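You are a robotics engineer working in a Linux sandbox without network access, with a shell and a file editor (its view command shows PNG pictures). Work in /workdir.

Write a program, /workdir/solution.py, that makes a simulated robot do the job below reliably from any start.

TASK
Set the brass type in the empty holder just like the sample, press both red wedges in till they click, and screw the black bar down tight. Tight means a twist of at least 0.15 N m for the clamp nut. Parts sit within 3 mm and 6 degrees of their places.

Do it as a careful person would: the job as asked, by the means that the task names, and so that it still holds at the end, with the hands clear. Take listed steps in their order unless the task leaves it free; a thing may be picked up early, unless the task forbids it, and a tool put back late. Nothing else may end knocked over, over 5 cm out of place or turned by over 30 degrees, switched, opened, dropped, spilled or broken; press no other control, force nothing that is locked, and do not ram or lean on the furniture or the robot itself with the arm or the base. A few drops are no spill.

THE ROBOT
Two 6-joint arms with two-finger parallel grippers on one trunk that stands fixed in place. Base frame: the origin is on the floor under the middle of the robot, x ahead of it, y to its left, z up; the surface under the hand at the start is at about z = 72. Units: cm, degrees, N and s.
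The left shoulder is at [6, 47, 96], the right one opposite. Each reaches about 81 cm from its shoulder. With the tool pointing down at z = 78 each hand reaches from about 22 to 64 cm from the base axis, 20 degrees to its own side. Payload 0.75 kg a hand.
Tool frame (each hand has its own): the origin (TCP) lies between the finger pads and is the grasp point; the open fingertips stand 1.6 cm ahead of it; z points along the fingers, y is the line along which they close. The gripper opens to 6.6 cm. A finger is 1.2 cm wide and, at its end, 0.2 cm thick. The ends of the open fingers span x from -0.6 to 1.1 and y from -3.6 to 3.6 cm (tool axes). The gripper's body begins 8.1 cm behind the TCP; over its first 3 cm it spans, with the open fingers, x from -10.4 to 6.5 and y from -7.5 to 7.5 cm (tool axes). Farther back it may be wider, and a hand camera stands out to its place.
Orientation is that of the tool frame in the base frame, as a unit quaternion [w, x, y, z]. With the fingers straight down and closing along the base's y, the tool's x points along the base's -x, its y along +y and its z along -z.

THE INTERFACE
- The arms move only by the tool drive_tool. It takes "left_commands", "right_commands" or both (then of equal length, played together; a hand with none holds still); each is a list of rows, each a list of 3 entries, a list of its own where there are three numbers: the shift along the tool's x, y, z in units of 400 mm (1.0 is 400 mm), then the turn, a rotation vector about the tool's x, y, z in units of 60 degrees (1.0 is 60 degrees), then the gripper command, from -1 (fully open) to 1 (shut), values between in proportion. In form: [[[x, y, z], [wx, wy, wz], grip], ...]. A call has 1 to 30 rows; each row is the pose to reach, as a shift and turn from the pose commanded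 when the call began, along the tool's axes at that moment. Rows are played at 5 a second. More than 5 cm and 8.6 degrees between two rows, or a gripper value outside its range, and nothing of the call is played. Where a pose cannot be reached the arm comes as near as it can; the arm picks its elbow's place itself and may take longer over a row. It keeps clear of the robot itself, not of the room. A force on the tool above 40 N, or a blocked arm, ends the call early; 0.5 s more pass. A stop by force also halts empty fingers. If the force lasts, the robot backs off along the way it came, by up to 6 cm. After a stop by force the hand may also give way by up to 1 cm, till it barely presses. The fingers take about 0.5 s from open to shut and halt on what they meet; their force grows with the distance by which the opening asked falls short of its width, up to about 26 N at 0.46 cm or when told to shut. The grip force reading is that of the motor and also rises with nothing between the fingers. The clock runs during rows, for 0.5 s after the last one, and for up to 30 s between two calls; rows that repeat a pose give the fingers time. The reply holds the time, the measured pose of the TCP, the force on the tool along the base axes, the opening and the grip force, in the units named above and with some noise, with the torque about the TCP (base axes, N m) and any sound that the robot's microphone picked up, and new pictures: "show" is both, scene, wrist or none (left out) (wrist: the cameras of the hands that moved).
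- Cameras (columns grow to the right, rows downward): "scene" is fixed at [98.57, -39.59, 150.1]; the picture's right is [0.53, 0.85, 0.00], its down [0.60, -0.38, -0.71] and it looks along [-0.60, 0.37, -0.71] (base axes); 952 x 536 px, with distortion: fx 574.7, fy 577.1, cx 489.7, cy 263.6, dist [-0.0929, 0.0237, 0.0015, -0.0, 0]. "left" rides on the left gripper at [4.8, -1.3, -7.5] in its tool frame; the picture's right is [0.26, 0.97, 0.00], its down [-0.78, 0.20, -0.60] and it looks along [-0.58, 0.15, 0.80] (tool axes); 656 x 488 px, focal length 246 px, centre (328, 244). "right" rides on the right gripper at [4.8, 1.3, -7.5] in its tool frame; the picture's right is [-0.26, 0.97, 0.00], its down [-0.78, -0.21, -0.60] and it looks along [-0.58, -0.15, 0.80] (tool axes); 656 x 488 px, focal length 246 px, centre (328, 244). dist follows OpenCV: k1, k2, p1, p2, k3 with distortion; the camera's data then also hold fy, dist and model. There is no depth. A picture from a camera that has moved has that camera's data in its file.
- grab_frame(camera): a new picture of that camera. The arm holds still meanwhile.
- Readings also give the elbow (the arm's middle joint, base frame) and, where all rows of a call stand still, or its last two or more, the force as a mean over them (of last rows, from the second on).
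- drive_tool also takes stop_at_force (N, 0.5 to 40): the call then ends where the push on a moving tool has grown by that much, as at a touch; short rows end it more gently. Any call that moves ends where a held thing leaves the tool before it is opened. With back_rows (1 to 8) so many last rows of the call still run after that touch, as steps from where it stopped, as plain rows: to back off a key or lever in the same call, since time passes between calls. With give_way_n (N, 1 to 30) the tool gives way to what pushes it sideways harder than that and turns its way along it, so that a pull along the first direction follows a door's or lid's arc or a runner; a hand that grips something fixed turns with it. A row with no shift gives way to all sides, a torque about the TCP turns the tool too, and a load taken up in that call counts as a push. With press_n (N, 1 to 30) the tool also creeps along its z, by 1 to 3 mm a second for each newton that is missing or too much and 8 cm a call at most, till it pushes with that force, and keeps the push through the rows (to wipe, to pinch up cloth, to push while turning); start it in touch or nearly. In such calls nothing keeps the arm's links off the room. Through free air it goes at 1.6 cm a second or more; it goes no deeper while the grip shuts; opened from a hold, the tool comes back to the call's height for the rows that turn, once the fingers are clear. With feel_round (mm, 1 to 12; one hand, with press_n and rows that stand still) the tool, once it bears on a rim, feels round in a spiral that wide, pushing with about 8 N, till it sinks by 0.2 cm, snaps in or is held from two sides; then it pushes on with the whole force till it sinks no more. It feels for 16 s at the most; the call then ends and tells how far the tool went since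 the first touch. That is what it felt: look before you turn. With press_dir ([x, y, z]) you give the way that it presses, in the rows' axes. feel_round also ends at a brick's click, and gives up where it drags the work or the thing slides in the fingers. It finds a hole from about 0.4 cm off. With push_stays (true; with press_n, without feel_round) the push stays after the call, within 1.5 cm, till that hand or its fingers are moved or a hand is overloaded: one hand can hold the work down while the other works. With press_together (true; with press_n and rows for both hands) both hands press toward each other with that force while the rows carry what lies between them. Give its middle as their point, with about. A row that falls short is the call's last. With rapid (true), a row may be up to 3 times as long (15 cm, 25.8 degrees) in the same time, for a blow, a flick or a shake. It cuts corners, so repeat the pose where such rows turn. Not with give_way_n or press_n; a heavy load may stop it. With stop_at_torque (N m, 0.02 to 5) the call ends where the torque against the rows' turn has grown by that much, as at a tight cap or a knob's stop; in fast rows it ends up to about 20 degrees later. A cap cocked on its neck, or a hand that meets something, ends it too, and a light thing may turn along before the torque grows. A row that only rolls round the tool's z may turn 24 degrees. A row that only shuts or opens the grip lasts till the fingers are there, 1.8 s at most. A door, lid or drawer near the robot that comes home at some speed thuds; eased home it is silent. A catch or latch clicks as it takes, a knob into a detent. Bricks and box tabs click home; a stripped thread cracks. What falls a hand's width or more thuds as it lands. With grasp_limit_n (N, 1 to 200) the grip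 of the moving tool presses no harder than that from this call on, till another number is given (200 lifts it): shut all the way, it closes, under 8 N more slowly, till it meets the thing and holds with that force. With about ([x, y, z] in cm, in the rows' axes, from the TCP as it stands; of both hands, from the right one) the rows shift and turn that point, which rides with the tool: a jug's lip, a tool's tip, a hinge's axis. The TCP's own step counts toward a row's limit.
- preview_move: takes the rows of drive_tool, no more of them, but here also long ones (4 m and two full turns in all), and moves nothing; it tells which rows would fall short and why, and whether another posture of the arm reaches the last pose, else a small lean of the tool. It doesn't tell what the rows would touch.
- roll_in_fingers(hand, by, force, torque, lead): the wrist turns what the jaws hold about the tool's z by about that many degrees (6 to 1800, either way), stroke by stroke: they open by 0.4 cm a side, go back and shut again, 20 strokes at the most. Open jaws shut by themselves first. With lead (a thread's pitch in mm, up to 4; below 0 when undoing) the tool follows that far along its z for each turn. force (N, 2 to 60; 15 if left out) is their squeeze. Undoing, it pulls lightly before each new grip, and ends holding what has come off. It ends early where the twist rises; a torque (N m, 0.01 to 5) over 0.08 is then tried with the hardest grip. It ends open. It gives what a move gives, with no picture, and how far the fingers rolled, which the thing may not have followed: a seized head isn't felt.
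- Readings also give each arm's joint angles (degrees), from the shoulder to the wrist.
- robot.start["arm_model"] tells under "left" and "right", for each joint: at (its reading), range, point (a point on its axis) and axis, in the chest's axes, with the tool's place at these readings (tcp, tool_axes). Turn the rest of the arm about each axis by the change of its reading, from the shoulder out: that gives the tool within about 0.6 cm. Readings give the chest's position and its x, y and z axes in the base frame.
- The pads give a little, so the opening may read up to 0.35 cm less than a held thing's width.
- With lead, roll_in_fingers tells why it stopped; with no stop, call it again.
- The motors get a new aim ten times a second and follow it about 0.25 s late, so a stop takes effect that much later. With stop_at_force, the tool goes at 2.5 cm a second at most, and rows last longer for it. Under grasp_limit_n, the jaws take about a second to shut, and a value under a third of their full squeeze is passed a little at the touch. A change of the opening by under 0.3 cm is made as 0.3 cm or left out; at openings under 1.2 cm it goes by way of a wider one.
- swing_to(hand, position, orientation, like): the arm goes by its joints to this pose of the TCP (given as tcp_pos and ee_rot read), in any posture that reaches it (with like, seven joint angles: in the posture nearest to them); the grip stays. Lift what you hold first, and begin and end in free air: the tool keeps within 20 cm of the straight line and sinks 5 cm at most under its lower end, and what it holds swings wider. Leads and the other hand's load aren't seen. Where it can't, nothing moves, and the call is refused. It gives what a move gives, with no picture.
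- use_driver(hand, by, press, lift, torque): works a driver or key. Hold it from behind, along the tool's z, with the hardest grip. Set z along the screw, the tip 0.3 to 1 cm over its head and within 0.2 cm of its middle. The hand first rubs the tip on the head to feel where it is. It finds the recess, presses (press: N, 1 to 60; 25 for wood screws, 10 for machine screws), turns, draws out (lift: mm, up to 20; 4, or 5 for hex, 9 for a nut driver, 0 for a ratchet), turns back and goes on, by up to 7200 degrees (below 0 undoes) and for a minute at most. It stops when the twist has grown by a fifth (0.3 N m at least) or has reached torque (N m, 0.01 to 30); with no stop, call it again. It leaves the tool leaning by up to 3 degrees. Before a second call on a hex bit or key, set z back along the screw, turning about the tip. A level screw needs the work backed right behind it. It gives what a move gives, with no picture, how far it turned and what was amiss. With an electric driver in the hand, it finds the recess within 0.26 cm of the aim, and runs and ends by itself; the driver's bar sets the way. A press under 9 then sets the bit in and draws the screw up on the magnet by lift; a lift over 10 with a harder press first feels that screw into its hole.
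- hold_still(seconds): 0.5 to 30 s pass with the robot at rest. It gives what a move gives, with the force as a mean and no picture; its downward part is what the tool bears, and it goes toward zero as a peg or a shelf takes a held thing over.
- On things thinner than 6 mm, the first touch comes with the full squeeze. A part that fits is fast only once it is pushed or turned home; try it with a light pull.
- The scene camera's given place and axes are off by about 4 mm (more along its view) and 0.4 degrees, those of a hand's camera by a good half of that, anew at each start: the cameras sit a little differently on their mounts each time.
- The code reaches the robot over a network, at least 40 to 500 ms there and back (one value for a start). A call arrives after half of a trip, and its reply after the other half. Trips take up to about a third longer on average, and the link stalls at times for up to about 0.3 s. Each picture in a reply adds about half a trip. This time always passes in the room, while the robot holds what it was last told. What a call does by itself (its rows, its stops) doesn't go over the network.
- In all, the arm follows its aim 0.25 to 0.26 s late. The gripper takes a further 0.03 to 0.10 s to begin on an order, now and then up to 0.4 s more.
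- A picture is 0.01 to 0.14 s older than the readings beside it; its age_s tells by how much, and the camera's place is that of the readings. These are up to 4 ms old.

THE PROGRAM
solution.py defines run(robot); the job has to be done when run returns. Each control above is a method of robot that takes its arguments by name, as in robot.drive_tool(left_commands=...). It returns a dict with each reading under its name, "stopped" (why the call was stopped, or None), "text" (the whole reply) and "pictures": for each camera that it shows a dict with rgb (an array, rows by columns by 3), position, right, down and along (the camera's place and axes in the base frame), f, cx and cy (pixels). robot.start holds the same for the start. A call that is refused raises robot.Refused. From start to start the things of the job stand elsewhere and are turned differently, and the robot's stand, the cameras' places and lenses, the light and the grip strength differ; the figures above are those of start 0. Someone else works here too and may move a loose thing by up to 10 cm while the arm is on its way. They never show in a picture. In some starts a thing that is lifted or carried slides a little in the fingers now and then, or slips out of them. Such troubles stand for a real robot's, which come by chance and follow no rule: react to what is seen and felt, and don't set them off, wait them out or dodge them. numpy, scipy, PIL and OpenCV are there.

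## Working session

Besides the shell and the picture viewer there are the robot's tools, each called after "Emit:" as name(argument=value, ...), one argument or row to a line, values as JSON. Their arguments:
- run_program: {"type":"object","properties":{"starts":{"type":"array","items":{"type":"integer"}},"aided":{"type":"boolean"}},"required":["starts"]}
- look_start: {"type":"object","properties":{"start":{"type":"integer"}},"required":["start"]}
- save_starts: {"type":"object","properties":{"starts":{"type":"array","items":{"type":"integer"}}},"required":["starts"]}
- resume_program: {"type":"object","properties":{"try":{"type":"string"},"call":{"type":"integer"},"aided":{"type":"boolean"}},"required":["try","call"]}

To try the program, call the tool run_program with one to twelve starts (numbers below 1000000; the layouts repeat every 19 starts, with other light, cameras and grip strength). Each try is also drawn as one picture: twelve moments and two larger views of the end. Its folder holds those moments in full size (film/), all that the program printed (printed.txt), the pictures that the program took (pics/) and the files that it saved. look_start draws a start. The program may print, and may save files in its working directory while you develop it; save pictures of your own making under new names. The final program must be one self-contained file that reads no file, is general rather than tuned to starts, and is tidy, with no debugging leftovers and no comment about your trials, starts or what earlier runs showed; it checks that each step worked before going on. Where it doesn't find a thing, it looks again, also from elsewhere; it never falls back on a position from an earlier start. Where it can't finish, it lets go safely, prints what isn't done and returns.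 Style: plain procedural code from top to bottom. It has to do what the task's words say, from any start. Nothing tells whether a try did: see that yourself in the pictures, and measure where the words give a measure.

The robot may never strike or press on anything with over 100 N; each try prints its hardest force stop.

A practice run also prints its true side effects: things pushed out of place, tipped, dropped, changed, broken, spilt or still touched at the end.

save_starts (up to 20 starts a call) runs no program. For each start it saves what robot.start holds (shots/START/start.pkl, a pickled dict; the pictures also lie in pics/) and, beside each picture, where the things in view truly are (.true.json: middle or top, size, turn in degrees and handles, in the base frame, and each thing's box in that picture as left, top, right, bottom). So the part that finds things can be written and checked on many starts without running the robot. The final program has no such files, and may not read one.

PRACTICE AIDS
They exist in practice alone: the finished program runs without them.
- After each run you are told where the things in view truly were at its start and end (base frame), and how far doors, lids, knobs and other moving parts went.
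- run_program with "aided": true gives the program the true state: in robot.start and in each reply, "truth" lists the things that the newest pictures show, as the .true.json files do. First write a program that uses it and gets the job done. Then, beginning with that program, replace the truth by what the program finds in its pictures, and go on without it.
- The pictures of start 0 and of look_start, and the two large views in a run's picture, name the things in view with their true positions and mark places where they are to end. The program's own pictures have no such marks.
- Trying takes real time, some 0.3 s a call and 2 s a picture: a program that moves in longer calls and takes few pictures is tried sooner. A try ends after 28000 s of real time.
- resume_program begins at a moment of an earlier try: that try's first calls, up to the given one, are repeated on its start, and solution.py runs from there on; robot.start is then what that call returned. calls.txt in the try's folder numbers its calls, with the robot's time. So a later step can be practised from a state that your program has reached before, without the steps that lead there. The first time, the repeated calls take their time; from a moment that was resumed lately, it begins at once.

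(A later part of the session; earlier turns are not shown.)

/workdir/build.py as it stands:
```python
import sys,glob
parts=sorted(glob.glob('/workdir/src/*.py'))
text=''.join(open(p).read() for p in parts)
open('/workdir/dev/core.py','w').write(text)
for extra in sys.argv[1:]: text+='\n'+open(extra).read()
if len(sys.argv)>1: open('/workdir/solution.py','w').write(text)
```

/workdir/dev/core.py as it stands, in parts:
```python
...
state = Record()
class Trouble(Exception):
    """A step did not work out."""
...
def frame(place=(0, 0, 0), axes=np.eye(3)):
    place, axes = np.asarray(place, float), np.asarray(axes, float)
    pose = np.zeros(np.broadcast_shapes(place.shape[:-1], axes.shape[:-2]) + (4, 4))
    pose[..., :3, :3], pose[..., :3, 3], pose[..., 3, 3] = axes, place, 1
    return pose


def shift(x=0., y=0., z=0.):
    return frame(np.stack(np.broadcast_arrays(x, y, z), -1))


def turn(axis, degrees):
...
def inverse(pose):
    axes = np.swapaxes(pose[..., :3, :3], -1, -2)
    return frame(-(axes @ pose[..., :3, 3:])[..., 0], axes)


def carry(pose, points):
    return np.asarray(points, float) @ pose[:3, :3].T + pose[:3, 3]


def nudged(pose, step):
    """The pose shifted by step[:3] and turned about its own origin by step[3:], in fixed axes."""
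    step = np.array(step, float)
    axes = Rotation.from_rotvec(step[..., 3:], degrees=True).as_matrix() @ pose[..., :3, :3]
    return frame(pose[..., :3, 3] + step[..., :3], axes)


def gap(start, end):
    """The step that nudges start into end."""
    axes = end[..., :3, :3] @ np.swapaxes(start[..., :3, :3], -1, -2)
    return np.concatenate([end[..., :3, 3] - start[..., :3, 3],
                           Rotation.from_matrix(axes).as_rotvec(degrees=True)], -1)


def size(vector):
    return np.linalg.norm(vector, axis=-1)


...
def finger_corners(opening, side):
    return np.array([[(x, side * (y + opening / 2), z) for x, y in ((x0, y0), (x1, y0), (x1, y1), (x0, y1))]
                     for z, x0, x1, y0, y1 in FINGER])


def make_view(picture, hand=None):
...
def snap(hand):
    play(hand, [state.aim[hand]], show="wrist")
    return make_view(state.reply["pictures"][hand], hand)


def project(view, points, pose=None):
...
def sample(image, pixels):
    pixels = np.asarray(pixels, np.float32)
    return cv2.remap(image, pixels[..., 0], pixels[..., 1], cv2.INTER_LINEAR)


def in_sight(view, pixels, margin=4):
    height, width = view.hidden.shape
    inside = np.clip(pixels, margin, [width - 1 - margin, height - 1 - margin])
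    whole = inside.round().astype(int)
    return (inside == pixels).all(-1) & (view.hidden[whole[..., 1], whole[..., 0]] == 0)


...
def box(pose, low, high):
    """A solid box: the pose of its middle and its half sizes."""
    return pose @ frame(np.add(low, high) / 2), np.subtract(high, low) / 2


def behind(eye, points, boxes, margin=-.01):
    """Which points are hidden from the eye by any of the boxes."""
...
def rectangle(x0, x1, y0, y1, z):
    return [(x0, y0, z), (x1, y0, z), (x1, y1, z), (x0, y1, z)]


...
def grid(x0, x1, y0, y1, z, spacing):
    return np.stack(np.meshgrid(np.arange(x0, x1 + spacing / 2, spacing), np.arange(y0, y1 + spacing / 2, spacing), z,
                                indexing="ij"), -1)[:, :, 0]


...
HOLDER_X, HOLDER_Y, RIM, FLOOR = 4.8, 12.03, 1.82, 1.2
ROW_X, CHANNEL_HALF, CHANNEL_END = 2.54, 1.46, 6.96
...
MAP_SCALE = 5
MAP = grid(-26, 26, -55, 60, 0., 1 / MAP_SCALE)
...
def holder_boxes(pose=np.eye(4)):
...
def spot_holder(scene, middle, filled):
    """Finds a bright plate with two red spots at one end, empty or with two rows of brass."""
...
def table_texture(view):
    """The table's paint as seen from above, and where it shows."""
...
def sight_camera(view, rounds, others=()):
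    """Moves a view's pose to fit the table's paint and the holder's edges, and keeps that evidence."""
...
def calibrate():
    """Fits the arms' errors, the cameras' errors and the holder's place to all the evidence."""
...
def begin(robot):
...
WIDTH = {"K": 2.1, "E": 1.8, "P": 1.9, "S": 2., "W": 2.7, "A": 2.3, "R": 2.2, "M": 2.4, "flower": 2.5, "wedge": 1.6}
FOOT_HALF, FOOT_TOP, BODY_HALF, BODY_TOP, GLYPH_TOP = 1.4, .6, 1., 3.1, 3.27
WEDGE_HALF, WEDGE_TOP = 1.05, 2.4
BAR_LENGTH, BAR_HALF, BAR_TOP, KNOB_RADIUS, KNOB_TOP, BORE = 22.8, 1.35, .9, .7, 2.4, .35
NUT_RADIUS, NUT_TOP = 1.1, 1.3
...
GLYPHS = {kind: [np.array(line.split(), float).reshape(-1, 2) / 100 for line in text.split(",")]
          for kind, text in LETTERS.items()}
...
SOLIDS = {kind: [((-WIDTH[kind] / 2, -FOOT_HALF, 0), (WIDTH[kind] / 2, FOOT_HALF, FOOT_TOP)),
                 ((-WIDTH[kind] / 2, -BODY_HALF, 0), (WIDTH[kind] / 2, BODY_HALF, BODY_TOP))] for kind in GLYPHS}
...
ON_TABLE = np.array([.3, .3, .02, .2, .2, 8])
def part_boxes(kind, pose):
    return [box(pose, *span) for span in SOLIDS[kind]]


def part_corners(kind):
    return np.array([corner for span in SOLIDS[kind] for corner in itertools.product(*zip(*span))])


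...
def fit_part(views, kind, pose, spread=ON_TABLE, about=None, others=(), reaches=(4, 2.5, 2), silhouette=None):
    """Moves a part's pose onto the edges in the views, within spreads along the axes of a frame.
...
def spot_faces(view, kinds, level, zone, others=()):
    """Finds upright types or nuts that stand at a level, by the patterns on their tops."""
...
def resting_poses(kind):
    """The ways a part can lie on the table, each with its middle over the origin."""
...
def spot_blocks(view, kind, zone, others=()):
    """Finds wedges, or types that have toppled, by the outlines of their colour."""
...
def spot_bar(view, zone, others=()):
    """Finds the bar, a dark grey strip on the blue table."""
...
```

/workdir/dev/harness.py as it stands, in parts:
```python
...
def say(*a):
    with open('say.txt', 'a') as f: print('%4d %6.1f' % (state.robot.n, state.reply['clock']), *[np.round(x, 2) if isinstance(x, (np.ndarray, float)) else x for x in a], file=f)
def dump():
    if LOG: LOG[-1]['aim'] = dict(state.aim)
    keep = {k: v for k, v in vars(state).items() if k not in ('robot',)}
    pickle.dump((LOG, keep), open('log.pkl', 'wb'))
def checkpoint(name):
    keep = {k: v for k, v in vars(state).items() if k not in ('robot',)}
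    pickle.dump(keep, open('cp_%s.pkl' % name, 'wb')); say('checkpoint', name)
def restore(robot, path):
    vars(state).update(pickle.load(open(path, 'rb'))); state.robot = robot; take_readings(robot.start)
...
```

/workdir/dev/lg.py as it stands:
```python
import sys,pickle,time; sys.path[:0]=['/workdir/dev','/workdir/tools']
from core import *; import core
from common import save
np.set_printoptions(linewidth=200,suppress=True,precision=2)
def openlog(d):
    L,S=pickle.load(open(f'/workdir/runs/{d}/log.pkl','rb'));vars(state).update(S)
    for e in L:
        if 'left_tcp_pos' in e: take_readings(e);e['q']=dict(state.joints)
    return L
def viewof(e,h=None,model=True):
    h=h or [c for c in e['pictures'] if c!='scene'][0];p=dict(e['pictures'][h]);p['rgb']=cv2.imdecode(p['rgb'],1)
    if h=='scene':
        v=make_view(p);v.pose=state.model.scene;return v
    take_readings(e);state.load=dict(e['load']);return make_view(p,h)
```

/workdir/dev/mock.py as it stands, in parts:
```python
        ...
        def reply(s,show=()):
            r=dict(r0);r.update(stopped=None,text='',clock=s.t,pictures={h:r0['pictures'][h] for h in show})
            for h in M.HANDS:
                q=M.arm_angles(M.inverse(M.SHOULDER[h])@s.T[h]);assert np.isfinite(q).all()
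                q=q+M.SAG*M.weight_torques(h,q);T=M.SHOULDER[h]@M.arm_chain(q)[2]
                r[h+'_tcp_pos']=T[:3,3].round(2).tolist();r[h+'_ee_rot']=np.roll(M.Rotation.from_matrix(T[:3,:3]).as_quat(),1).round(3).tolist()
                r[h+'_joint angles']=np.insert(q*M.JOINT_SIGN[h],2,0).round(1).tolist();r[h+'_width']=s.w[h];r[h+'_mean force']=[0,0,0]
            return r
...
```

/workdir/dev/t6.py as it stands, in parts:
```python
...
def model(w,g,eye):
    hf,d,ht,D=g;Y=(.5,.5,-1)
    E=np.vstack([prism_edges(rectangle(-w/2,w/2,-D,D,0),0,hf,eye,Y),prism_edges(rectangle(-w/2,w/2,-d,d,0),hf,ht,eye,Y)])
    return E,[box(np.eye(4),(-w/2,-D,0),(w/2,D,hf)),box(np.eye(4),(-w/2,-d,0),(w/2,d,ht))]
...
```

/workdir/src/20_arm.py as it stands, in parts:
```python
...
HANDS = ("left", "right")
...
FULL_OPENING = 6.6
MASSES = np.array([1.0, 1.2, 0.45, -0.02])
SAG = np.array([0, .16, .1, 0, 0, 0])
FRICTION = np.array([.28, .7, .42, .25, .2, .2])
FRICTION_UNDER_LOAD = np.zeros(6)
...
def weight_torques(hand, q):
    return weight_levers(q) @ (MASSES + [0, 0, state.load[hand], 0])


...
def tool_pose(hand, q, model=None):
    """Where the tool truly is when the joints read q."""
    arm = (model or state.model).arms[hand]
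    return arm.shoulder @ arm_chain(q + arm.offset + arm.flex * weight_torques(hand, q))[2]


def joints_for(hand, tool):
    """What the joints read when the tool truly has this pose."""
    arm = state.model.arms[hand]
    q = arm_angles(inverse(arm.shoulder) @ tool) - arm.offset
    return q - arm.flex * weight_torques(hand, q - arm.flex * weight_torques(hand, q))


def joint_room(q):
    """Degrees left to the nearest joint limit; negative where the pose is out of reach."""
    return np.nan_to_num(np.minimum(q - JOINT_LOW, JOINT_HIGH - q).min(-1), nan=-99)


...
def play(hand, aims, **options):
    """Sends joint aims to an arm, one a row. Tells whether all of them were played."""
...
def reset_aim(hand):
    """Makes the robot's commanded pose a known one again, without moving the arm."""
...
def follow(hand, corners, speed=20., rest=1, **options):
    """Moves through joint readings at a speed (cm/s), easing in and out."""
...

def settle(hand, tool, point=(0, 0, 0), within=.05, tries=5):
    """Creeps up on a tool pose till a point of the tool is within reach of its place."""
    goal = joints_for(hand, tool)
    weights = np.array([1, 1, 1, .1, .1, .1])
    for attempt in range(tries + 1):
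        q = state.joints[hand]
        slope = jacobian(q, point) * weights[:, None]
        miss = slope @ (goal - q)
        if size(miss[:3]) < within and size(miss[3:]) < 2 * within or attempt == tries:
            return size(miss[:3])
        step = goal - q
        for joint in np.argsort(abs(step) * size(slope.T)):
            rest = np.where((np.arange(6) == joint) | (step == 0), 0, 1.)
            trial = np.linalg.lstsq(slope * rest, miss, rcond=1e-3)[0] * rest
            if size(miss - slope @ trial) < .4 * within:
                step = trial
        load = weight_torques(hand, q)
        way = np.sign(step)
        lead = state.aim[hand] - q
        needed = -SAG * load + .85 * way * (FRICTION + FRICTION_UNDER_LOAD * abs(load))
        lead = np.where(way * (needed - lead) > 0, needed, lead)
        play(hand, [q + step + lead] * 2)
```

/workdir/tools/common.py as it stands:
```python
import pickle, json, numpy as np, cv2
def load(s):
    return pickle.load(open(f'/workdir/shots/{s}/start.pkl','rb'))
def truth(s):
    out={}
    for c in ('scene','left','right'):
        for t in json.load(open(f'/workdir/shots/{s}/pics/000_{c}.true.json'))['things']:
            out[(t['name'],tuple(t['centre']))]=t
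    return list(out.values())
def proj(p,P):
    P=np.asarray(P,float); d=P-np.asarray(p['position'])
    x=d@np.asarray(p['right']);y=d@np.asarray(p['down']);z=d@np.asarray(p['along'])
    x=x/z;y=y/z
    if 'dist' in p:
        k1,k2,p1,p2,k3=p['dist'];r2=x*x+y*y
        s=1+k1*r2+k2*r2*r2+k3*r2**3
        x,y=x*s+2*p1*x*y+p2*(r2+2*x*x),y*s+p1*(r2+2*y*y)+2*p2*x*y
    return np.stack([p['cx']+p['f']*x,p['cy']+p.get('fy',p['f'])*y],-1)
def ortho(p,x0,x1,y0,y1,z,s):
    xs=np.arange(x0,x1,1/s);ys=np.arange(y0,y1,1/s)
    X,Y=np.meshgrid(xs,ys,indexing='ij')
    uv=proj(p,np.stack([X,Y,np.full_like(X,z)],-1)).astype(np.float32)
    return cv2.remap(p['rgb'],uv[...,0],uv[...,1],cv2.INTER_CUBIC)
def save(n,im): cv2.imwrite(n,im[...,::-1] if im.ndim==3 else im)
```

```bash
cd /workdir && python - <<'E'
p='src/20_arm.py';s=open(p).read()
s=s.replace("SAG = np.array([0, .16, .1, 0, 0, 0])","SAG = np.array([0, .125, .08, .3, .3, 0])").replace("FRICTION = np.array([.28, .7, .42, .25, .2, .2])","FRICTION = np.array([.25, .65, .4, .15, .15, .25])")
s=s[:s.index("def settle")].rstrip()+"\n"
open(p,'w').write(s)
E
cat > src/60_moves.py <<'E'


# ---------------------------------------------------------------- moving about and looking

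# Loose parts are sought in ZONE. The rest of the bench, behind the work and to its sides, is kept clear of.
ZONE = (-18, 14, -48, 54)
BENCH = [box(np.eye(4), (10.5, -38, 0), (60, -14, 3.2)), box(np.eye(4), (11, -14, 0), (60, 26, 2.6)),
         box(np.eye(4), (8.5, -70, 0), (60, -39, 36)), box(np.eye(4), (18, 33, 0), (60, 70, 60)),
         box(np.eye(4), (26, -70, 0), (60, 70, 60))]
TIP = np.array([.22, 0, 1.75])
PALM = np.vstack([grid(-4, 6.5, -7.5, 7.5, -8.1, 1.5).reshape(-1, 3)[::3], rectangle(-4, 6.5, -7.5, 7.5, -8.1),
                  grid(-10.5, -10.5, -3, 3, -9.5, 1)[0], grid(-11.5, -11.5, -3, 3, -11.6, 1)[0],
                  grid(-7.5, -7.5, -3, 3, -8.8, 1.5)[0], rectangle(-4, 4, -4, 4, -20)])
PARKED = np.array([10, -30, 110, 0, 90, 0.])
TRAVEL_HEIGHT = 6.


def hand_points(opening):
    """Points all over the gripper, in the tool's frame."""
    points = [PALM]
    for side in (-1, 1):
        rings = finger_corners(opening, side)
        rings = np.concatenate([np.linspace(rings[0], rings[1], 8), rings[2:]])
        points += [rings.reshape(-1, 3), ((rings[:, ::2] + rings[:, 1::2]) / 2).reshape(-1, 3)]
    return np.vstack(points)


def obstacles(without=None):
    return [solid for part in state.parts if part is not without and not part.hand
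            for solid in part_boxes(part.kind, part.pose)] + holder_boxes() + state.sample_boxes


def clearance(poses, points, boxes, enough=1.):
    """For each pose, how far the points that ride on it stay from the table, the bench and the boxes."""
    spots = np.float32(points @ np.swapaxes(poses[:, :3, :3], 1, 2) + poses[:, None, :3, 3])
    least = spots[..., 2].min(1).clip(None, enough)
    low = spots[..., 2] < 5 + enough
    for solids, chosen in ((boxes + BENCH[:2], low), (BENCH[2:], spots[..., 0] > 8 - enough)):
        owners, (x, y, z) = np.nonzero(chosen)[0], spots[chosen].T.copy()
        for pose, half in solids:
            span = abs(pose[:3, :3]) @ half + enough
            near = np.flatnonzero((abs(y - pose[1, 3]) < span[1]) & (abs(x - pose[0, 3]) < span[0]))
            beyond = abs((np.c_[x[near], y[near], z[near]] - pose[:3, 3]) @ pose[:3, :3]) - half
            np.minimum.at(least, owners[near], size(beyond.clip(0)) + beyond.max(1).clip(None, 0))
    return least


def tool_now(hand):
    return tool_pose(hand, state.joints[hand])


def held_by(hand):
    return next((part for part in state.parts if part.hand == hand), None)


def riding_points(hand):
    part = held_by(hand)
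    points = hand_points(state.opening[hand])
    return np.vstack([points, carry(inverse(part.grasp), part_corners(part.kind))]) if part else points


def move(hand, tools, speed=8., **options):
    """Moves the tool in straight lines through true poses. Tells whether nothing stopped it."""
    corners, line = [tool_now(hand)] + list(tools), []
    for a, b in zip(corners, corners[1:]):
        step = gap(a, b)
        count = int(max(size(step[:3]), size(step[3:]) / 6)) + 1
        line += list(nudged(a, np.arange(1, count + 1)[:, None] / count * step))
    joints = joints_for(hand, np.array(line))
    if joint_room(joints[-1]) < -2:
        raise Trouble("a pose is out of reach")
    return follow(hand, joints[joint_room(joints) >= -2], speed, **options)


def settle(hand, tool, within=(.2, .2, .2), point=TIP, tries=4):
    """Moves on toward a pose till a point of the tool is near enough to its place, along the tool's axes."""
    for attempt in range(tries + 1):
        miss = carry(inverse(tool) @ tool_now(hand), point) - point
        if (abs(miss) < within).all() or attempt == tries:
            return size(miss)
        move(hand, [tool])


def set_jaws(hand, opening, rows=3):
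    state.asked[hand] = float(np.clip(opening, 0, FULL_OPENING))
    play(hand, [state.aim[hand]] * rows)


def rise(hand, speed=8.):
    """Lifts the hand and what it holds straight up, above everything on the table."""
    tool = tool_now(hand)
    height = TRAVEL_HEIGHT - carry(tool, riding_points(hand))[:, 2].min()
    if height > .7:
        joints = joints_for(hand, shift(z=np.linspace(0, height, 6)[1:]) @ tool)
        for i in np.flatnonzero(joint_room(joints) < 0):
            joints[i] = (joints[i - 1] if i else state.joints[hand]) - [0, height / 5, 0, 0, 0, 0]
        follow(hand, joints, speed)


def travel(hand, goal):
    """Takes a hand through free air to joint readings; the other hand gets out of the way first."""
    other = HANDS[hand == "left"]
    if goal is not PARKED and abs(state.joints[other] - PARKED).max() > 8:
        travel(other, PARKED)
    rise(hand)
    path, points = np.linspace(state.joints[hand], goal, 17), riding_points(hand)
    for _ in range(60):
        tools = tool_pose(hand, path[1:-1])
        low = (points @ tools[:, 2, :3].T + tools[:, 2, 3]).min(0) < TRAVEL_HEIGHT + np.minimum(
            2, .08 * abs(goal - path[0]).max()) * np.sin(np.arange(1, 16) * np.pi / 16) - .5
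        tight = low | (clearance(tools, points, [], 2.) < 2)
        if not tight.any():
            break
        path[1:-1, 1] -= np.convolve(tight, [.3, .7, .3], "same").clip(0, 1) * .7
    if not follow(hand, path[1:], 22., rest=2):
        raise Trouble("the arm was stopped on its way: " + str(state.reply["stopped"]))


def look(points, weights, distance, hands=HANDS):
    """Takes the picture that shows most of the weighted points. Gives it, and how well it shows each."""
    best, count, random = (0, None), 1500, state.random
    for hand in hands:
        mount = state.model.arms[hand].mount
        tools = (turn(2, random.uniform(-180, 180, count)) @ turn(1, 180 - random.uniform(0, 45, count))
                 @ turn(2, random.uniform(-180, 180, count)))
        rays = np.c_[random.uniform(-.4, .4, count), random.uniform(-.65, -.45, count), np.ones(count)]
        aimed = carry(mount, rays / size(rays)[:, None] * distance)
        targets = points[random.choice(len(points), count, p=weights / weights.sum())]
        tools[:, :3, 3] = targets - (tools[:, :3, :3] @ aimed[..., None])[..., 0]
        joints, riding = joints_for(hand, tools), riding_points(hand)
        usable = (joint_room(joints) > 4) & ((riding @ tools[:, 2, :3].T + tools[:, 2, 3]).min(0) > TRAVEL_HEIGHT - .5)
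        usable[usable] = clearance(tools[usable], riding, [], 2.5) > 2.4
        cameras, joints = tools[usable] @ mount, joints[usable]
        rays = points - cameras[:, None, :3, 3]
        x, y, z = np.moveaxis(rays @ cameras[:, :3, :3], -1, 0)
        shown = (abs(x) < 1.15 * z) & (y > -.88 * z) & (y < -.3 * z)
        shown = shown * np.clip((-rays[..., 2] / size(rays) - .55) / .3, 0, 1) * np.clip(3.6 - 2.3 * size(rays) / distance, 0, 1)
        effort = abs(joints - state.joints[hand]).max(1, initial=0) + 60 * (abs(state.joints[hand] - PARKED).max() < 8)
        scores = shown @ weights / (1 + effort / 500)
        if scores.max(initial=0) > best[0]:
            best = (scores.max(), hand, joints[scores.argmax()], shown[scores.argmax()])
    if not best[0]:
        raise Trouble("no camera can be brought to see the place")
    travel(*best[1:3])
    view = snap(best[1])
    if sight_camera(view, ((8, 0), (3, 3), (3, 2)), obstacles()):
        calibrate()
    return view, best[3]


# ---------------------------------------------------------------- knowing where the parts are

def middle(part):
    return carry(part.pose, (0, 0, SOLIDS[part.kind][-1][1][2] / 2))


def in_full_sight(view, part):
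    points = carry(part.pose, np.r_[part_corners(part.kind), [(0, 0, 1)]])
    eye, top = view.pose[:3, 3], points[:, 2] > points[:, 2].mean()
    return (in_sight(view, project(view, points), 12).all() and size(points[-1] - eye) < min(27, 1.5 * eye[2])
            and not behind(eye, points[top], obstacles(part)).any())


def take_stock(view, zone=ZONE):
    """Brings the list of loose parts up to date with a view."""
    fixed = holder_boxes() + state.sample_boxes + [
        solid for part in state.parts if part.placed or part.hand for solid in part_boxes(part.kind, part.pose)]
    finds = spot_faces(view, list(GLYPHS), 0, zone, fixed) + spot_faces(view, ["nut"], 0, zone, fixed)
    finds += spot_blocks(view, "wedge", zone, fixed) + spot_bar(view, ZONE, fixed)
    loose = [part for part in state.parts if not (part.placed or part.hand)]
    for find in finds:
        find.worth = find.match / size(middle(find) - view.pose[:3, 3])
        same = [part for part in loose if size(middle(part) - middle(find)) < 1.4 or part.kind == find.kind == "bar"]
        if not same:
            state.parts.append(Record(**vars(find), hand=None, placed=False, number=next(state.numbers)))
        elif find.worth > same[0].worth or size(middle(same[0]) - middle(find)) > .5:
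            vars(same[0]).update(vars(find))
    for part in loose:
        if all(size(middle(part) - middle(find)) > 1.4 for find in finds) and in_full_sight(view, part):
            if fit_part([view], part.kind, part.pose, others=obstacles(part))[1] < .6:
                state.parts.remove(part)


def survey(enough, near=None):
    """Looks over the table, first near a place if one is given, till enough() holds."""
    points = grid(ZONE[0] + 3, ZONE[1] - 4, ZONE[2] + 5, ZONE[3] - 6, 2., 2.5).reshape(-1, 3)
    weights = np.ones(len(points)) if near is None else .02 + np.exp(-(size(points - near) / 10)**2)
    for _ in range(24):
        if enough():
            return True
        view, shown = look(points, weights, 23)
        weights *= 1 - .9 * shown
        take_stock(view)
    return enough()
E
cat > src/70_grasp.py <<'E'


# ---------------------------------------------------------------- taking and putting down

DENSITY = {"wedge": .001, "nut": .006, "bar": .006}
PLAY = 1.3


def weight_of(kind):
    return sum(np.prod(np.subtract(high, low)) for low, high in SOLIDS[kind]) * DENSITY.get(kind, .007)


@functools.cache
def grasps(kind):
    """Ways to hold a part: tool poses in its frame, the widths between the jaws and what each costs."""
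    if kind in ("nut", "bar"):
        width, height = (2 * NUT_RADIUS, .6) if kind == "nut" else (2 * KNOB_RADIUS, 1.5)
        jaws = [(turn(2, yaw), width) for yaw in range(0, 180, 15)]
        spots, tilts = [(0, 0, height + z) for z in (0, .15)], np.arange(-45, 46, 7.5)
    elif kind == "wedge":
        jaws = [(np.eye(4), 2 * WEDGE_HALF), (turn(2, 90), WIDTH[kind]), (turn(0, 90), WEDGE_TOP)]
        spots, tilts = [(x, 0, 1.3 + z) for x, z in ((0, 0), (-.25, 0), (.25, 0), (0, -.3), (0, .3))], np.arange(0, 360, 7.5)
    else:
        jaws = [(np.eye(4), 2 * BODY_HALF), (turn(2, 90), WIDTH[kind])]
        spots = [(x, 0, 1.6 + z) for x, z in ((0, 0), (0, .5), (-.35, .25), (.35, .25), (-.45, .7), (.45, .7))]
        tilts = np.arange(0, 360, 7.5)
    ways = [(frame(spot) @ axes @ turn(1, 180 + tilt) @ turn(2, flip) @ frame(-TIP), width, size(np.subtract(spot, spots[0])))
            for (axes, width), spot, tilt, flip in itertools.product(jaws, spots, tilts, (0, 180))]
    return Record(**{name: np.array(column) for name, column in zip(("tool", "width", "cost"), zip(*ways))})


def pose_costs(hand, tools, openings, boxes, least=.12):
    """What it costs a hand to work at each tool pose; infinite where it cannot."""
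    shape, tools = tools.shape[:-2], tools.reshape(-1, 4, 4)
    openings, costs = np.broadcast_to(openings, shape).ravel(), np.full(len(tools), np.inf)
    chosen = np.flatnonzero(tools[:, 2, 2] < -.6)
    joints, raised = joints_for(hand, tools[chosen]), joints_for(hand, shift(z=5.) @ tools[chosen])
    room = np.minimum(joint_room(joints), joint_room(raised) + 2)
    good = (room > 3) & (abs(joints - raised).max(1) < 40)
    chosen, joints, room = chosen[good], joints[good], room[good]
    costs[chosen] = 6 / room + 2 * (1 + tools[chosen, 2, 2]) + (35 - joints[:, 2]).clip(0) / 20 + (25 - joints[:, 4]).clip(0) / 20
    for opening in np.unique(openings[chosen]):
        some = chosen[openings[chosen] == opening]
        space = clearance(tools[some], hand_points(opening), boxes, .8)
        costs[some] += np.where(space > least, 6 * (.8 - space)**2, np.inf)
    return costs.reshape(shape)


def cheapest(costs, count):
    order = np.argsort(costs)[:count]
    return order[np.isfinite(costs[order])]


def free_spots(part, count):
    """Places on bare table, well away from other things and within reach of both arms if possible."""
    spots = grid(-13, 5, -16, 40, 0, 1).reshape(-1, 3)
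    bare = cv2.blur(table_texture(state.scene)[1], (5 * MAP_SCALE,) * 2)
    bare = sample(bare, (spots[None, :, 1::-1] - MAP[0, 0, 1::-1]) * MAP_SCALE)[0]
    space = clearance(frame(spots), np.zeros((1, 3)), obstacles(part), 0.) * 0 + 6
    for pose, half in obstacles(part):
        space = np.minimum(space, size((abs((spots + (0, 0, 1) - pose[:3, 3]) @ pose[:3, :3]) - half).clip(0)))
    reach = np.max([size(spots[:, :2] - state.model.arms[hand].shoulder[:2, 3]) for hand in HANDS], 0)
    scores = np.where((space > 3) & (bare > .5), space + 3 * bare - reach / 4 + 100, 0)
    chosen = []
    while len(chosen) < count and scores.max() > 0:
        chosen.append(spots[scores.argmax()])
        scores[size(spots - chosen[-1]) < 5] = 0
    return chosen


def plan_grasp(part, goal_costs):
    """Chooses a hand and a grasp. Where none serves the goal too, it also gives a pose to put the part down in."""
    ways, boxes = grasps(part.kind), obstacles(part)
    take = {hand: ways.cost + pose_costs(hand, part.pose @ ways.tool, ways.width + PLAY, boxes) for hand in HANDS}
    finish = {hand: goal_costs(hand, ways.tool, ways.width) for hand in HANDS}
    best = min(((take[hand] + finish[hand]).min(), hand, (take[hand] + finish[hand]).argmin(), None) for hand in HANDS)
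    if best[0] > 9:
        rests = [np.eye(4)] + (resting_poses(part.kind)[1:2] if part.kind == "wedge" else [])
        stops = np.array([frame(spot) @ turn(2, yaw) @ rest for spot in free_spots(part, 5)
                          for yaw in range(0, 360, 15) for rest in rests]).reshape(-1, 4, 4)
        onward = 30 + 10 * (1 - stops[:, 2, 2]) + state.random.uniform(0, 5, len(stops))
        for hand in HANDS:
            some = cheapest(finish[hand] + ways.cost + np.where(ways.cost > .45, 3, 0), 40)
            costs = pose_costs(hand, stops[:, None] @ ways.tool[some], ways.width[some] + PLAY, boxes)
            onward = np.minimum(onward, (costs + (finish[hand] + ways.cost)[some]).min(1, initial=np.inf))
        for hand in HANDS:
            some = cheapest(take[hand] + np.where(ways.cost > 0, 3, 0), 60)
            costs = pose_costs(hand, stops[:, None] @ ways.tool[some], ways.width[some] + PLAY, boxes)
            costs = costs + take[hand][some] + onward[:, None] + 2
            if costs.min(initial=np.inf) < best[0]:
                stop, way = np.unravel_index(costs.argmin(), costs.shape)
                best = (costs.min(), hand, some[way], stops[stop])
    if not np.isfinite(best[0]):
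        raise Trouble("no hand can get at the " + part.kind)
    return Record(cost=best[0], hand=best[1], grasp=ways.tool[best[2]], width=ways.width[best[2]], stop=best[3])


def hover(hand, tool):
    """Brings the hand over a pose, at the height for travel."""
    height = max(TRAVEL_HEIGHT - carry(tool, riding_points(hand))[:, 2].min(), .5)
    joints = joints_for(hand, shift(z=height) @ tool)
    if joint_room(joints) < -1:
        raise Trouble("a pose is out of reach")
    travel(hand, joints)


def see_in_hand(part):
    """Finds out how a part now sits between the fingers."""
    hand = part.hand
    view = snap(hand)
    tool, best = tool_now(hand), (0, 0, None)
    if state.opening[hand] > part.width - .6:
        for x, z in ((0, 0), (0, .4), (-.4, 0), (.4, 0), (0, -.4), (-.4, .6), (.4, .6), (0, 1)):
            start = tool @ shift(x, 0, z) @ inverse(part.grasp)
            pose, share, count = fit_part([view], part.kind, start, np.array([.3, .15, .3, 1, 4, 1.5]), tool @ frame(TIP),
                                          reaches=(8, 5, 3, 2))
            best = max(best, (share, count, pose), key=lambda fit: fit[0])
            if share > .75:
                break
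    if best[0] < .4:
        raise Trouble("the " + part.kind + " is not in the hand as it should be")
    part.pose, part.grasp = best[2], inverse(best[2]) @ tool
    return best[0]


def take(part, plan):
    """Picks a part up, after a last look from just above. Tells whether it still lay where it was."""
    hand = plan.hand
    state.asked[hand] = FULL_OPENING
    hover(hand, part.pose @ plan.grasp)
    view, before = snap(hand), part.pose
    pose, share, _ = fit_part([view], part.kind, part.pose, ON_TABLE * [1, 1, 4, 2, 2, part.kind != "nut"],
                              others=obstacles(part), reaches=(8, 5, 3, 2))
    if share < .55:
        take_stock(view)
        return False
    part.pose, tool = pose, pose @ plan.grasp
    state.asked[hand] = plan.width + PLAY
    move(hand, [shift(z=tool_now(hand)[2, 3] - tool[2, 3] - .3) @ tool, tool])
    settle(hand, tool, (.2, .3, .2))
    set_jaws(hand, 0, 4)
    if abs(state.opening[hand] - plan.width + .15) > .4:
        set_jaws(hand, plan.width + PLAY)
        raise Trouble("the fingers missed the " + part.kind)
    grasp = inverse(part.pose) @ tool_now(hand)
    part.grasp, part.hand, part.width = nudged(plan.grasp, np.r_[grasp[:3, 3] - plan.grasp[:3, 3], 0, 0, 0]), hand, plan.width
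    part.grasp = part.grasp @ shift(y=-(inverse(plan.grasp) @ part.grasp)[1, 3])
    state.load[hand] = weight_of(part.kind)
    rise(hand)
    return True


def let_go(part, play=PLAY):
    hand = part.hand
    part.pose = tool_now(hand) @ inverse(part.grasp)
    part.hand, state.load[hand] = None, 0.
    set_jaws(hand, part.width + play)


def put_down(part, pose):
    hand = part.hand
    hover(hand, pose @ part.grasp)
    see_in_hand(part)
    move(hand, [shift(z=.8) @ pose @ part.grasp, shift(z=-.25) @ pose @ part.grasp], 6.)
    let_go(part)
    part.pose = shift(*part.pose[:2, 3] - pose[:2, 3]) @ pose
    rise(hand)
E
cat > dev/e4.py <<'E'
def start_up(robot):
    begin(robot)
    state.parts, state.random, state.numbers = [], np.random.default_rng(0), iter(range(10000))
    _, state.sample = spot_holder(state.scene, np.eye(4), True)
    state.sample_boxes = [box(state.sample, (-5.3, -12.6, 0), (5.3, 12.6, 1.9)), box(state.sample, (-4.1, -11.8, 0), (4.1, 11.8, 4.6))]
    for h in HANDS:
        reset_aim(h)
        sight_camera(make_view(robot.start['pictures'][h], h), ((22, 0), (5, 0), (3, 3)))
    calibrate()
def main(robot):
    start_up(robot); robot.tag = 'survey'
    survey(lambda: len(state.parts) >= 16 and len(state.evidence) > 10)
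    for p in state.parts: say(p.kind, gap(np.eye(4), p.pose), p.share, p.match)
    checkpoint('survey')
    h = 'left'; set_jaws(h, 0); robot.tag = 'hover'
    T = None
    for tilt in range(0, 46, 5):
        T = shift(-ROW_X, 3, FLOOR + .3) @ turn(2, -45) @ turn(1, 180 - tilt) @ frame(-TIP)
        if joint_room(joints_for(h, T)) > 15: break
    say('tilt', tilt, joints_for(h, T)); hover(h, T); snap(h)
    robot.tag = 'push'
    for d in ((0, 0, -1), (-1, 0, 0), (1, 0, 0), (0, 1, 0)):
        move(h, [T]); settle(h, T, (.12, .12, .12))
        base = np.array(d) * (0.3 if d[2] else .7 if d[0] else 3.2)
        for k in (0, .4, .8, 1.2, 1.6, 2.4, 1.2, 0):
            q = joints_for(h, frame(base + np.array(d) * k) @ T)
            play(h, [q - SAG * weight_torques(h, q)] * 4)
            say(d, k, 'tip', carry(tool_now(h), TIP), 'lead', state.aim[h] - state.joints[h], 'f', np.array(state.reply[h + '_mean force']), state.reply['stopped'])
    move(h, [T]); rise(h); robot.tag = 'end'
    look(np.array([[0, 0, 2.]]), np.ones(1), 20); say(state.values[:6])
E
cat >> dev/harness.py <<'E'
E
python build.py dev/harness.py dev/e4.py && cd dev && timeout 500 python mock.py 0
```

```text
Traceback (most recent call last):
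  File "/workdir/solution.py", line 1229, in run
    try: main(Spy(robot))
         ~~~~^^^^^^^^^^^^
  File "/workdir/solution.py", line 1253, in main
    say('tilt', tilt, joints_for(h, T)); hover(h, T); snap(h)
                                         ~~~~~^^^^^^
  File "/workdir/solution.py", line 1132, in hover
    raise Trouble("a pose is out of reach")
sol.Trouble: a pose is out of reach

  62  136.6 P [   4.87   -2.62   -0.     -0.01   -0.   -167.31] 0.73 0.7
  62  136.6 K [  1.96  -7.38  -0.    -0.     0.   179.25] 0.53 0.72
  62  136.6 checkpoint survey
  63  137.8 tilt 45 [ -47.65   50.77   86.67  141.51    0.93 -139.69]
```

Emit:
run_program(
  starts=[0],
)

```text
start 0: the program ran to its end; ended at 92 s after 32 calls; force stops 0; side effects: none; picture: runs/010_start0/film.png
truly, at the start (base frame, cm): letter k type middle [48.8, 33.0, 73.6], turned 175.0 degrees; letter e type middle [43.9, 7.5, 73.6], turned -46.0 degrees; letter e type middle [57.2, 16.9, 73.6], turned -118.0 degrees; letter p type middle [40.0, 40.9, 73.6], turned -3.0 degrees; letter s type middle [50.9, 22.5, 73.6], turned -107.0 degrees; flower type middle [59.9, 33.1, 73.6], turned -96.0 degrees; letter w type middle [38.1, 25.3, 73.6], turned -77.0 degrees; letter a type middle [37.9, 35.3, 73.6], turned -175.0 degrees; letter r type middle [39.3, -3.6, 73.6], turned -93.0 degrees; letter m type middle [43.2, 33.4, 73.6], turned 43.0 degrees; flower type middle [45.6, -8.7, 73.6], turned -139.0 degrees; clamp bar middle [43.8, -34.2, 73.2], turned -87.0 degrees; red wedge middle [59.2, -3.5, 72.8], turned 127.0 degrees; clamp nut middle [48.4, -14.9, 72.7], turned 118.0 degrees; red wedge middle [38.9, 6.7, 72.8], turned -28.0 degrees; clamp nut middle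 [38.0, -29.5, 72.7], turned -86.0 degrees
truly, at the end (base frame, cm): letter k type middle [48.8, 33.0, 73.6], turned 175.0 degrees; letter e type middle [43.9, 7.5, 73.6], turned -46.0 degrees; letter e type middle [57.2, 16.9, 73.6], turned -118.0 degrees; letter p type middle [40.0, 40.9, 73.6], turned -3.0 degrees; letter s type middle [50.9, 22.5, 73.6], turned -107.0 degrees; flower type middle [59.9, 33.1, 73.6], turned -96.0 degrees; letter w type middle [38.1, 25.3, 73.6], turned -77.0 degrees; letter a type middle [37.9, 35.3, 73.6], turned -175.0 degrees; letter r type middle [39.3, -3.6, 73.6], turned -93.0 degrees; letter m type middle [43.2, 33.4, 73.6], turned 43.0 degrees; flower type middle [45.6, -8.7, 73.6], turned -139.0 degrees; clamp bar middle [43.8, -34.2, 73.2], turned -87.0 degrees; red wedge middle [59.2, -3.5, 72.8], turned 127.0 degrees; clamp nut middle [48.4, -14.9, 72.7], turned 118.0 degrees; red wedge middle [38.9, 6.7, 72.8], turned -28.0 degrees; clamp nut middle [38.0, -29.5, 72.7], turned -86.0 degrees
Traceback (most recent call last):
  File "solution.py", line 1229, in run
    try: main(Spy(robot))
         ~~~~^^^^^^^^^^^^
  File "solution.py", line 1253, in main
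    say('tilt', tilt, joints_for(h, T)); hover(h, T); snap(h)
                                         ~~~~~^^^^^^
  File "solution.py", line 1132, in hover
    raise Trouble("a pose is out of reach")
<run_path>.Trouble: a pose is out of reach
```

```bash
cd /workdir && cat runs/010_start0/say.txt; cd dev; python - <<'E'
from lg import *
L=openlog('010_start0')
for tilt in range(0,46,15):
    T = shift(-ROW_X, 3, FLOOR + .3) @ turn(2, -45) @ turn(1, 180 - tilt) @ frame(-TIP);print(joints_for('left',T),joints_for('left',T@turn(2,180)))
E
```

```text
  31   88.3 S [  -1.58   23.49    0.     -0.02   -0.04 -108.28] 0.96 0.94
  31   88.3 flower [  7.43  34.21   0.     0.03   0.01 -96.06] 0.92 0.98
  31   88.3 M [-9.35 34.58 -0.    0.05 -0.01 43.77] 0.84 0.95
  31   88.3 K [ -3.7   34.1    0.     0.01  -0.06 175.27] 0.92 0.97
  31   88.3 P [-12.52  41.98  -0.    -0.02  -0.01  -3.36] 0.82 0.97
  31   88.3 E [ -8.55   8.46   0.     0.01  -0.02 -46.57] 0.88 0.97
  31   88.3 E [   4.7    17.92   -0.     -0.02   -0.09 -117.86] 0.85 0.94
  31   88.3 W [-14.45  26.4   -0.     0.02   0.05 -76.88] 0.93 0.96
  31   88.3 R [-13.26  -2.6   -0.    -0.01   0.08 -92.25] 0.86 0.97
  31   88.3 wedge [ -12.56    7.1     0.8  -111.     28.77  111.  ] 0.96 0.8994393
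  31   88.3 flower [-6.87 -7.72  0.    0.01 -0.03 41.05] 0.75 0.97
  31   88.3 nut [ -4.1  -13.88  -0.     0.    -0.01  -5.01] 0.88 0.97
  31   88.3 nut [-14.59 -28.5   -0.     0.    -0.     0.39] 0.81 0.91
  31   88.3 wedge [  7.43  -3.45   0.8  -96.35  46.74  96.3 ] 0.78 0.7275879
  31   88.3 bar [ -8.78 -33.26   0.    -0.    -0.05  92.6 ] 0.93 0.75192463
  31   88.3 A [ -14.63   36.42   -0.     -0.      0.03 -174.73] 0.94 0.97
  31   88.3 checkpoint survey
  32   92.3 tilt 45 [ -47.28   50.84   85.16  112.94    0.63 -110.46]
[nan nan nan nan nan nan] [nan nan nan nan nan nan]
[-47.14  63.45  45.82   4.75  56.11  -2.23] [-47.14  63.44  45.82   4.75  56.08 177.77]
[-47.22  53.58  70.74   5.79  26.08  -3.3 ] [-47.22  53.57  70.74   5.8   26.05 176.7 ]
[ -47.28   50.84   85.16  112.94    0.63 -110.46] [-47.28  50.83  85.16 112.94   0.63  69.54]
```

```bash
cd /workdir && python - <<'E'
s=open('dev/e4.py').read()
a=s.index("def start_up");b=s.index("def main")
open('dev/harness.py','a').write(s[a:b])
s=s[b:]
a=s.index("    start_up(robot)");b=s.index("    h = 'left'")
s=s[:a]+"    restore(robot, '/workdir/runs/010_start0/cp_survey.pkl')\n"+s[b:]
s=s.replace("for tilt in range(0, 46, 5):","for tilt in [22]:")
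open('dev/e4.py','w').write(s)
h=open('dev/harness.py').read()
h=h.replace("keep = {k: v for k, v in vars(state).items() if k not in ('robot',)}\n    pickle.dump(keep,","keep = {k: v for k, v in vars(state).items() if k not in ('robot',)}\n    pickle.dump(keep,")
open('dev/harness.py','w').write(h)
E
python build.py dev/harness.py dev/e4.py; tail -3 runs/010_start0/calls.txt
```

```text
30 87.5 s drive_tool
31 88.3 s drive_tool
32 92.3 s drive_tool
```

Emit:
resume_program(
  try="010_start0",
  call=31,
)

```text
start 0: the program ran to its end; ended at 164 s after 54 calls; force stops 0; side effects: none; picture: runs/011_start0/film.png
truly, at the start (base frame, cm): letter k type middle [48.8, 33.0, 73.6], turned 175.0 degrees; letter e type middle [43.9, 7.5, 73.6], turned -46.0 degrees; letter e type middle [57.2, 16.9, 73.6], turned -118.0 degrees; letter p type middle [40.0, 40.9, 73.6], turned -3.0 degrees; letter s type middle [50.9, 22.5, 73.6], turned -107.0 degrees; flower type middle [59.9, 33.1, 73.6], turned -96.0 degrees; letter w type middle [38.1, 25.3, 73.6], turned -77.0 degrees; letter a type middle [37.9, 35.3, 73.6], turned -175.0 degrees; letter r type middle [39.3, -3.6, 73.6], turned -93.0 degrees; letter m type middle [43.2, 33.4, 73.6], turned 43.0 degrees; flower type middle [45.6, -8.7, 73.6], turned -139.0 degrees; clamp bar middle [43.8, -34.2, 73.2], turned -87.0 degrees; red wedge middle [59.2, -3.5, 72.8], turned 127.0 degrees; clamp nut middle [48.4, -14.9, 72.7], turned 118.0 degrees; red wedge middle [38.9, 6.7, 72.8], turned -28.0 degrees; clamp nut middle [38.0, -29.5, 72.7], turned -86.0 degrees
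truly, at the end (base frame, cm): letter k type middle [48.8, 33.0, 73.6], turned 175.0 degrees; letter e type middle [43.9, 7.5, 73.6], turned -46.0 degrees; letter e type middle [57.2, 16.9, 73.6], turned -118.0 degrees; letter p type middle [40.0, 40.9, 73.6], turned -3.0 degrees; letter s type middle [50.9, 22.5, 73.6], turned -107.0 degrees; flower type middle [59.9, 33.1, 73.6], turned -96.0 degrees; letter w type middle [38.1, 25.3, 73.6], turned -77.0 degrees; letter a type middle [37.9, 35.3, 73.6], turned -175.0 degrees; letter r type middle [39.3, -3.6, 73.6], turned -93.0 degrees; letter m type middle [43.2, 33.4, 73.6], turned 43.0 degrees; flower type middle [45.6, -8.7, 73.6], turned -139.0 degrees; clamp bar middle [43.8, -34.2, 73.2], turned -87.0 degrees; red wedge middle [59.2, -3.5, 72.8], turned 127.0 degrees; clamp nut middle [48.4, -14.9, 72.7], turned 118.0 degrees; red wedge middle [38.9, 6.7, 72.8], turned -28.0 degrees; clamp nut middle [38.0, -29.5, 72.7], turned -86.0 degrees
```

```bash
cd /workdir && cat runs/011_start0/say.txt
```

```text
   1   90.0 tilt 22 [-47.18  57.62  59.45   5.06  41.31  -2.56]
   7   99.6 (0, 0, -1) 0 tip [-2.58  2.99  1.5 ] lead [-0.01 -1.03 -0.82  0.19 -0.04 -0.14] f [ 0.28 -0.3   0.24] None
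   8  101.0 (0, 0, -1) 0.4 tip [-2.49  2.94  1.55] lead [-0.   -0.58 -0.89  0.09 -0.18 -0.15] f [-1.63  1.77  0.75] None
   9  102.5 (0, 0, -1) 0.8 tip [-2.45  2.93  1.35] lead [-0.02 -0.36 -0.94  0.1  -0.25 -0.16] f [-3.29  3.1   2.77] None
  10  103.9 (0, 0, -1) 1.2 tip [-2.35  2.83  1.35] lead [-0.01 -0.07 -0.76  0.01 -0.5  -0.16] f [-5.09  5.2   6.34] None
  11  105.3 (0, 0, -1) 1.6 tip [-2.25  2.78  1.36] lead [-0.03  0.35 -0.83 -0.   -0.57 -0.18] f [-6.59  6.83 10.51] None
  12  106.7 (0, 0, -1) 2.4 tip [-2.06  2.57  1.35] lead [ 0.    1.   -0.64 -0.08 -0.91 -0.07] f [-10.38  10.16  17.67] None
  13  108.1 (0, 0, -1) 1.2 tip [-2.08  2.56  1.36] lead [ 0.01 -0.44 -0.19 -0.11  0.07  0.03] f [-2.41  2.56  8.38] None
  14  109.5 (0, 0, -1) 0 tip [-2.28  2.72  1.34] lead [ 0.04 -1.74  0.09 -0.11  0.37  0.04] f [ 3.6  -3.35  0.93] None
  18  114.6 (-1, 0, 0) 0 tip [-2.81  3.27  1.35] lead [-0.43 -1.68 -0.46 -0.1   0.46 -0.2 ] f [ 3.49 -3.56  0.09] None
  19  116.0 (-1, 0, 0) 0.4 tip [-2.99  3.37  1.35] lead [-0.62 -1.89  0.   -0.19  0.15 -0.13] f [ 5.01 -3.42 -1.37] None
  20  117.4 (-1, 0, 0) 0.8 tip [-3.09  3.52  1.48] lead [-0.91 -1.9   0.29 -0.2  -0.05 -0.49] f [ 6.95 -4.47 -1.4 ] None
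  21  118.8 (-1, 0, 0) 1.2 tip [-3.15  3.63  1.57] lead [-1.17 -1.9   0.4  -0.38  0.17 -0.35] f [ 7.82 -4.76 -1.37] None
  22  120.3 (-1, 0, 0) 1.6 tip [-3.25  3.77  1.72] lead [-1.43 -1.85  0.6  -0.57  0.08 -0.22] f [ 8.87 -5.08 -1.36] None
  23  121.7 (-1, 0, 0) 2.4 tip [-3.39  4.11  2.  ] lead [-2.05 -1.49  0.28 -0.91  0.78 -0.09] f [14.51 -7.6  -3.86] None
  24  123.1 (-1, 0, 0) 1.2 tip [-4.45  3.12  2.32] lead [-0.   -0.17 -1.43 -0.26 -0.05  0.17] f [-2.05  2.28  0.78] None
  25  124.5 (-1, 0, 0) 0 tip [-3.39  2.94  2.41] lead [ 0.17 -0.14 -1.38 -0.09 -0.17  0.01] f [-2.6   2.43  1.05] None
  30  130.8 (1, 0, 0) 0 tip [-2.02  2.71  2.21] lead [ 0.29 -0.73 -0.66  0.09 -0.38  0.15] f [-2.62  2.79  0.92] None
  31  132.3 (1, 0, 0) 0.4 tip [-1.47  2.79  2.2 ] lead [ 0.09 -0.83 -0.51  0.3  -0.41 -0.25] f [-2.7   2.79  0.74] None
  32  133.7 (1, 0, 0) 0.8 tip [-1.14  2.81  2.21] lead [ 0.11 -0.64 -0.9   0.34 -0.18 -0.25] f [-2.63  2.64  0.49] None
  33  135.1 (1, 0, 0) 1.2 tip [-0.73  2.72  2.18] lead [ 0.14 -0.89 -0.49  0.39 -0.37 -0.28] f [-3.09  3.    0.68] None
  34  136.6 (1, 0, 0) 1.6 tip [-0.35  2.76  2.36] lead [ 0.12 -0.56 -0.81  0.44 -0.37 -0.41] f [-3.05  3.14  0.98] None
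  35  138.0 (1, 0, 0) 2.4 tip [0.34 2.66 2.26] lead [ 0.34 -0.79 -0.56  0.06 -0.57  0.09] f [-3.42  2.53  0.85] None
  36  139.4 (1, 0, 0) 1.2 tip [0.01 3.   2.09] lead [-0.4  -1.15 -0.41  0.01  0.73 -0.25] f [ 4.78 -4.22  2.37] None
  37  140.8 (1, 0, 0) 0 tip [-1.48  3.29  1.66] lead [-0.34 -1.18 -0.92 -0.33  0.45  0.15] f [ 3.48 -2.31  1.36] None
  43  148.3 (0, 1, 0) 0 tip [-2.9   5.88  1.36] lead [ 0.43 -1.49 -0.69  0.09  0.32  0.05] f [ 2.64 -3.78 -0.06] None
  44  149.8 (0, 1, 0) 0.4 tip [-2.93  5.94  1.38] lead [ 0.69 -1.79 -0.08  0.08  0.18  0.2 ] f [ 3.6  -5.33 -1.16] None
  45  151.2 (0, 1, 0) 0.8 tip [-3.09  6.05  1.51] lead [ 0.98 -1.66 -0.11  0.16  0.36  0.17] f [ 3.62 -6.26 -1.41] None
  46  152.6 (0, 1, 0) 1.2 tip [-3.18  6.13  1.63] lead [ 1.27 -1.6  -0.1   0.13  0.7   0.25] f [ 4.89 -8.52 -1.92] None
  47  154.1 (0, 1, 0) 1.6 tip [-3.26  6.22  1.71] lead [ 1.53 -1.68  0.24  0.2   0.61  0.34] f [ 5.08 -9.31 -1.89] None
  48  155.5 (0, 1, 0) 2.4 tip [-3.37  6.3   1.83] lead [ 2.14 -1.87  0.63  0.11  1.26  0.67] f [  8.82 -14.68  -1.03] None
  49  156.9 (0, 1, 0) 1.2 tip [-2.54  7.35  2.17] lead [ 0.03 -0.6  -0.69  0.03 -0.41 -0.43] f [-1.63  1.47  0.29] None
  50  158.3 (0, 1, 0) 0 tip [-2.2   6.38  2.14] lead [-0.39 -0.83 -0.35  0.26 -0.55 -0.87] f [-1.93  2.33  0.66] None
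  54  164.0 [ 1.28 -0.74 -0.05  0.01 -0.05  0.32]
```

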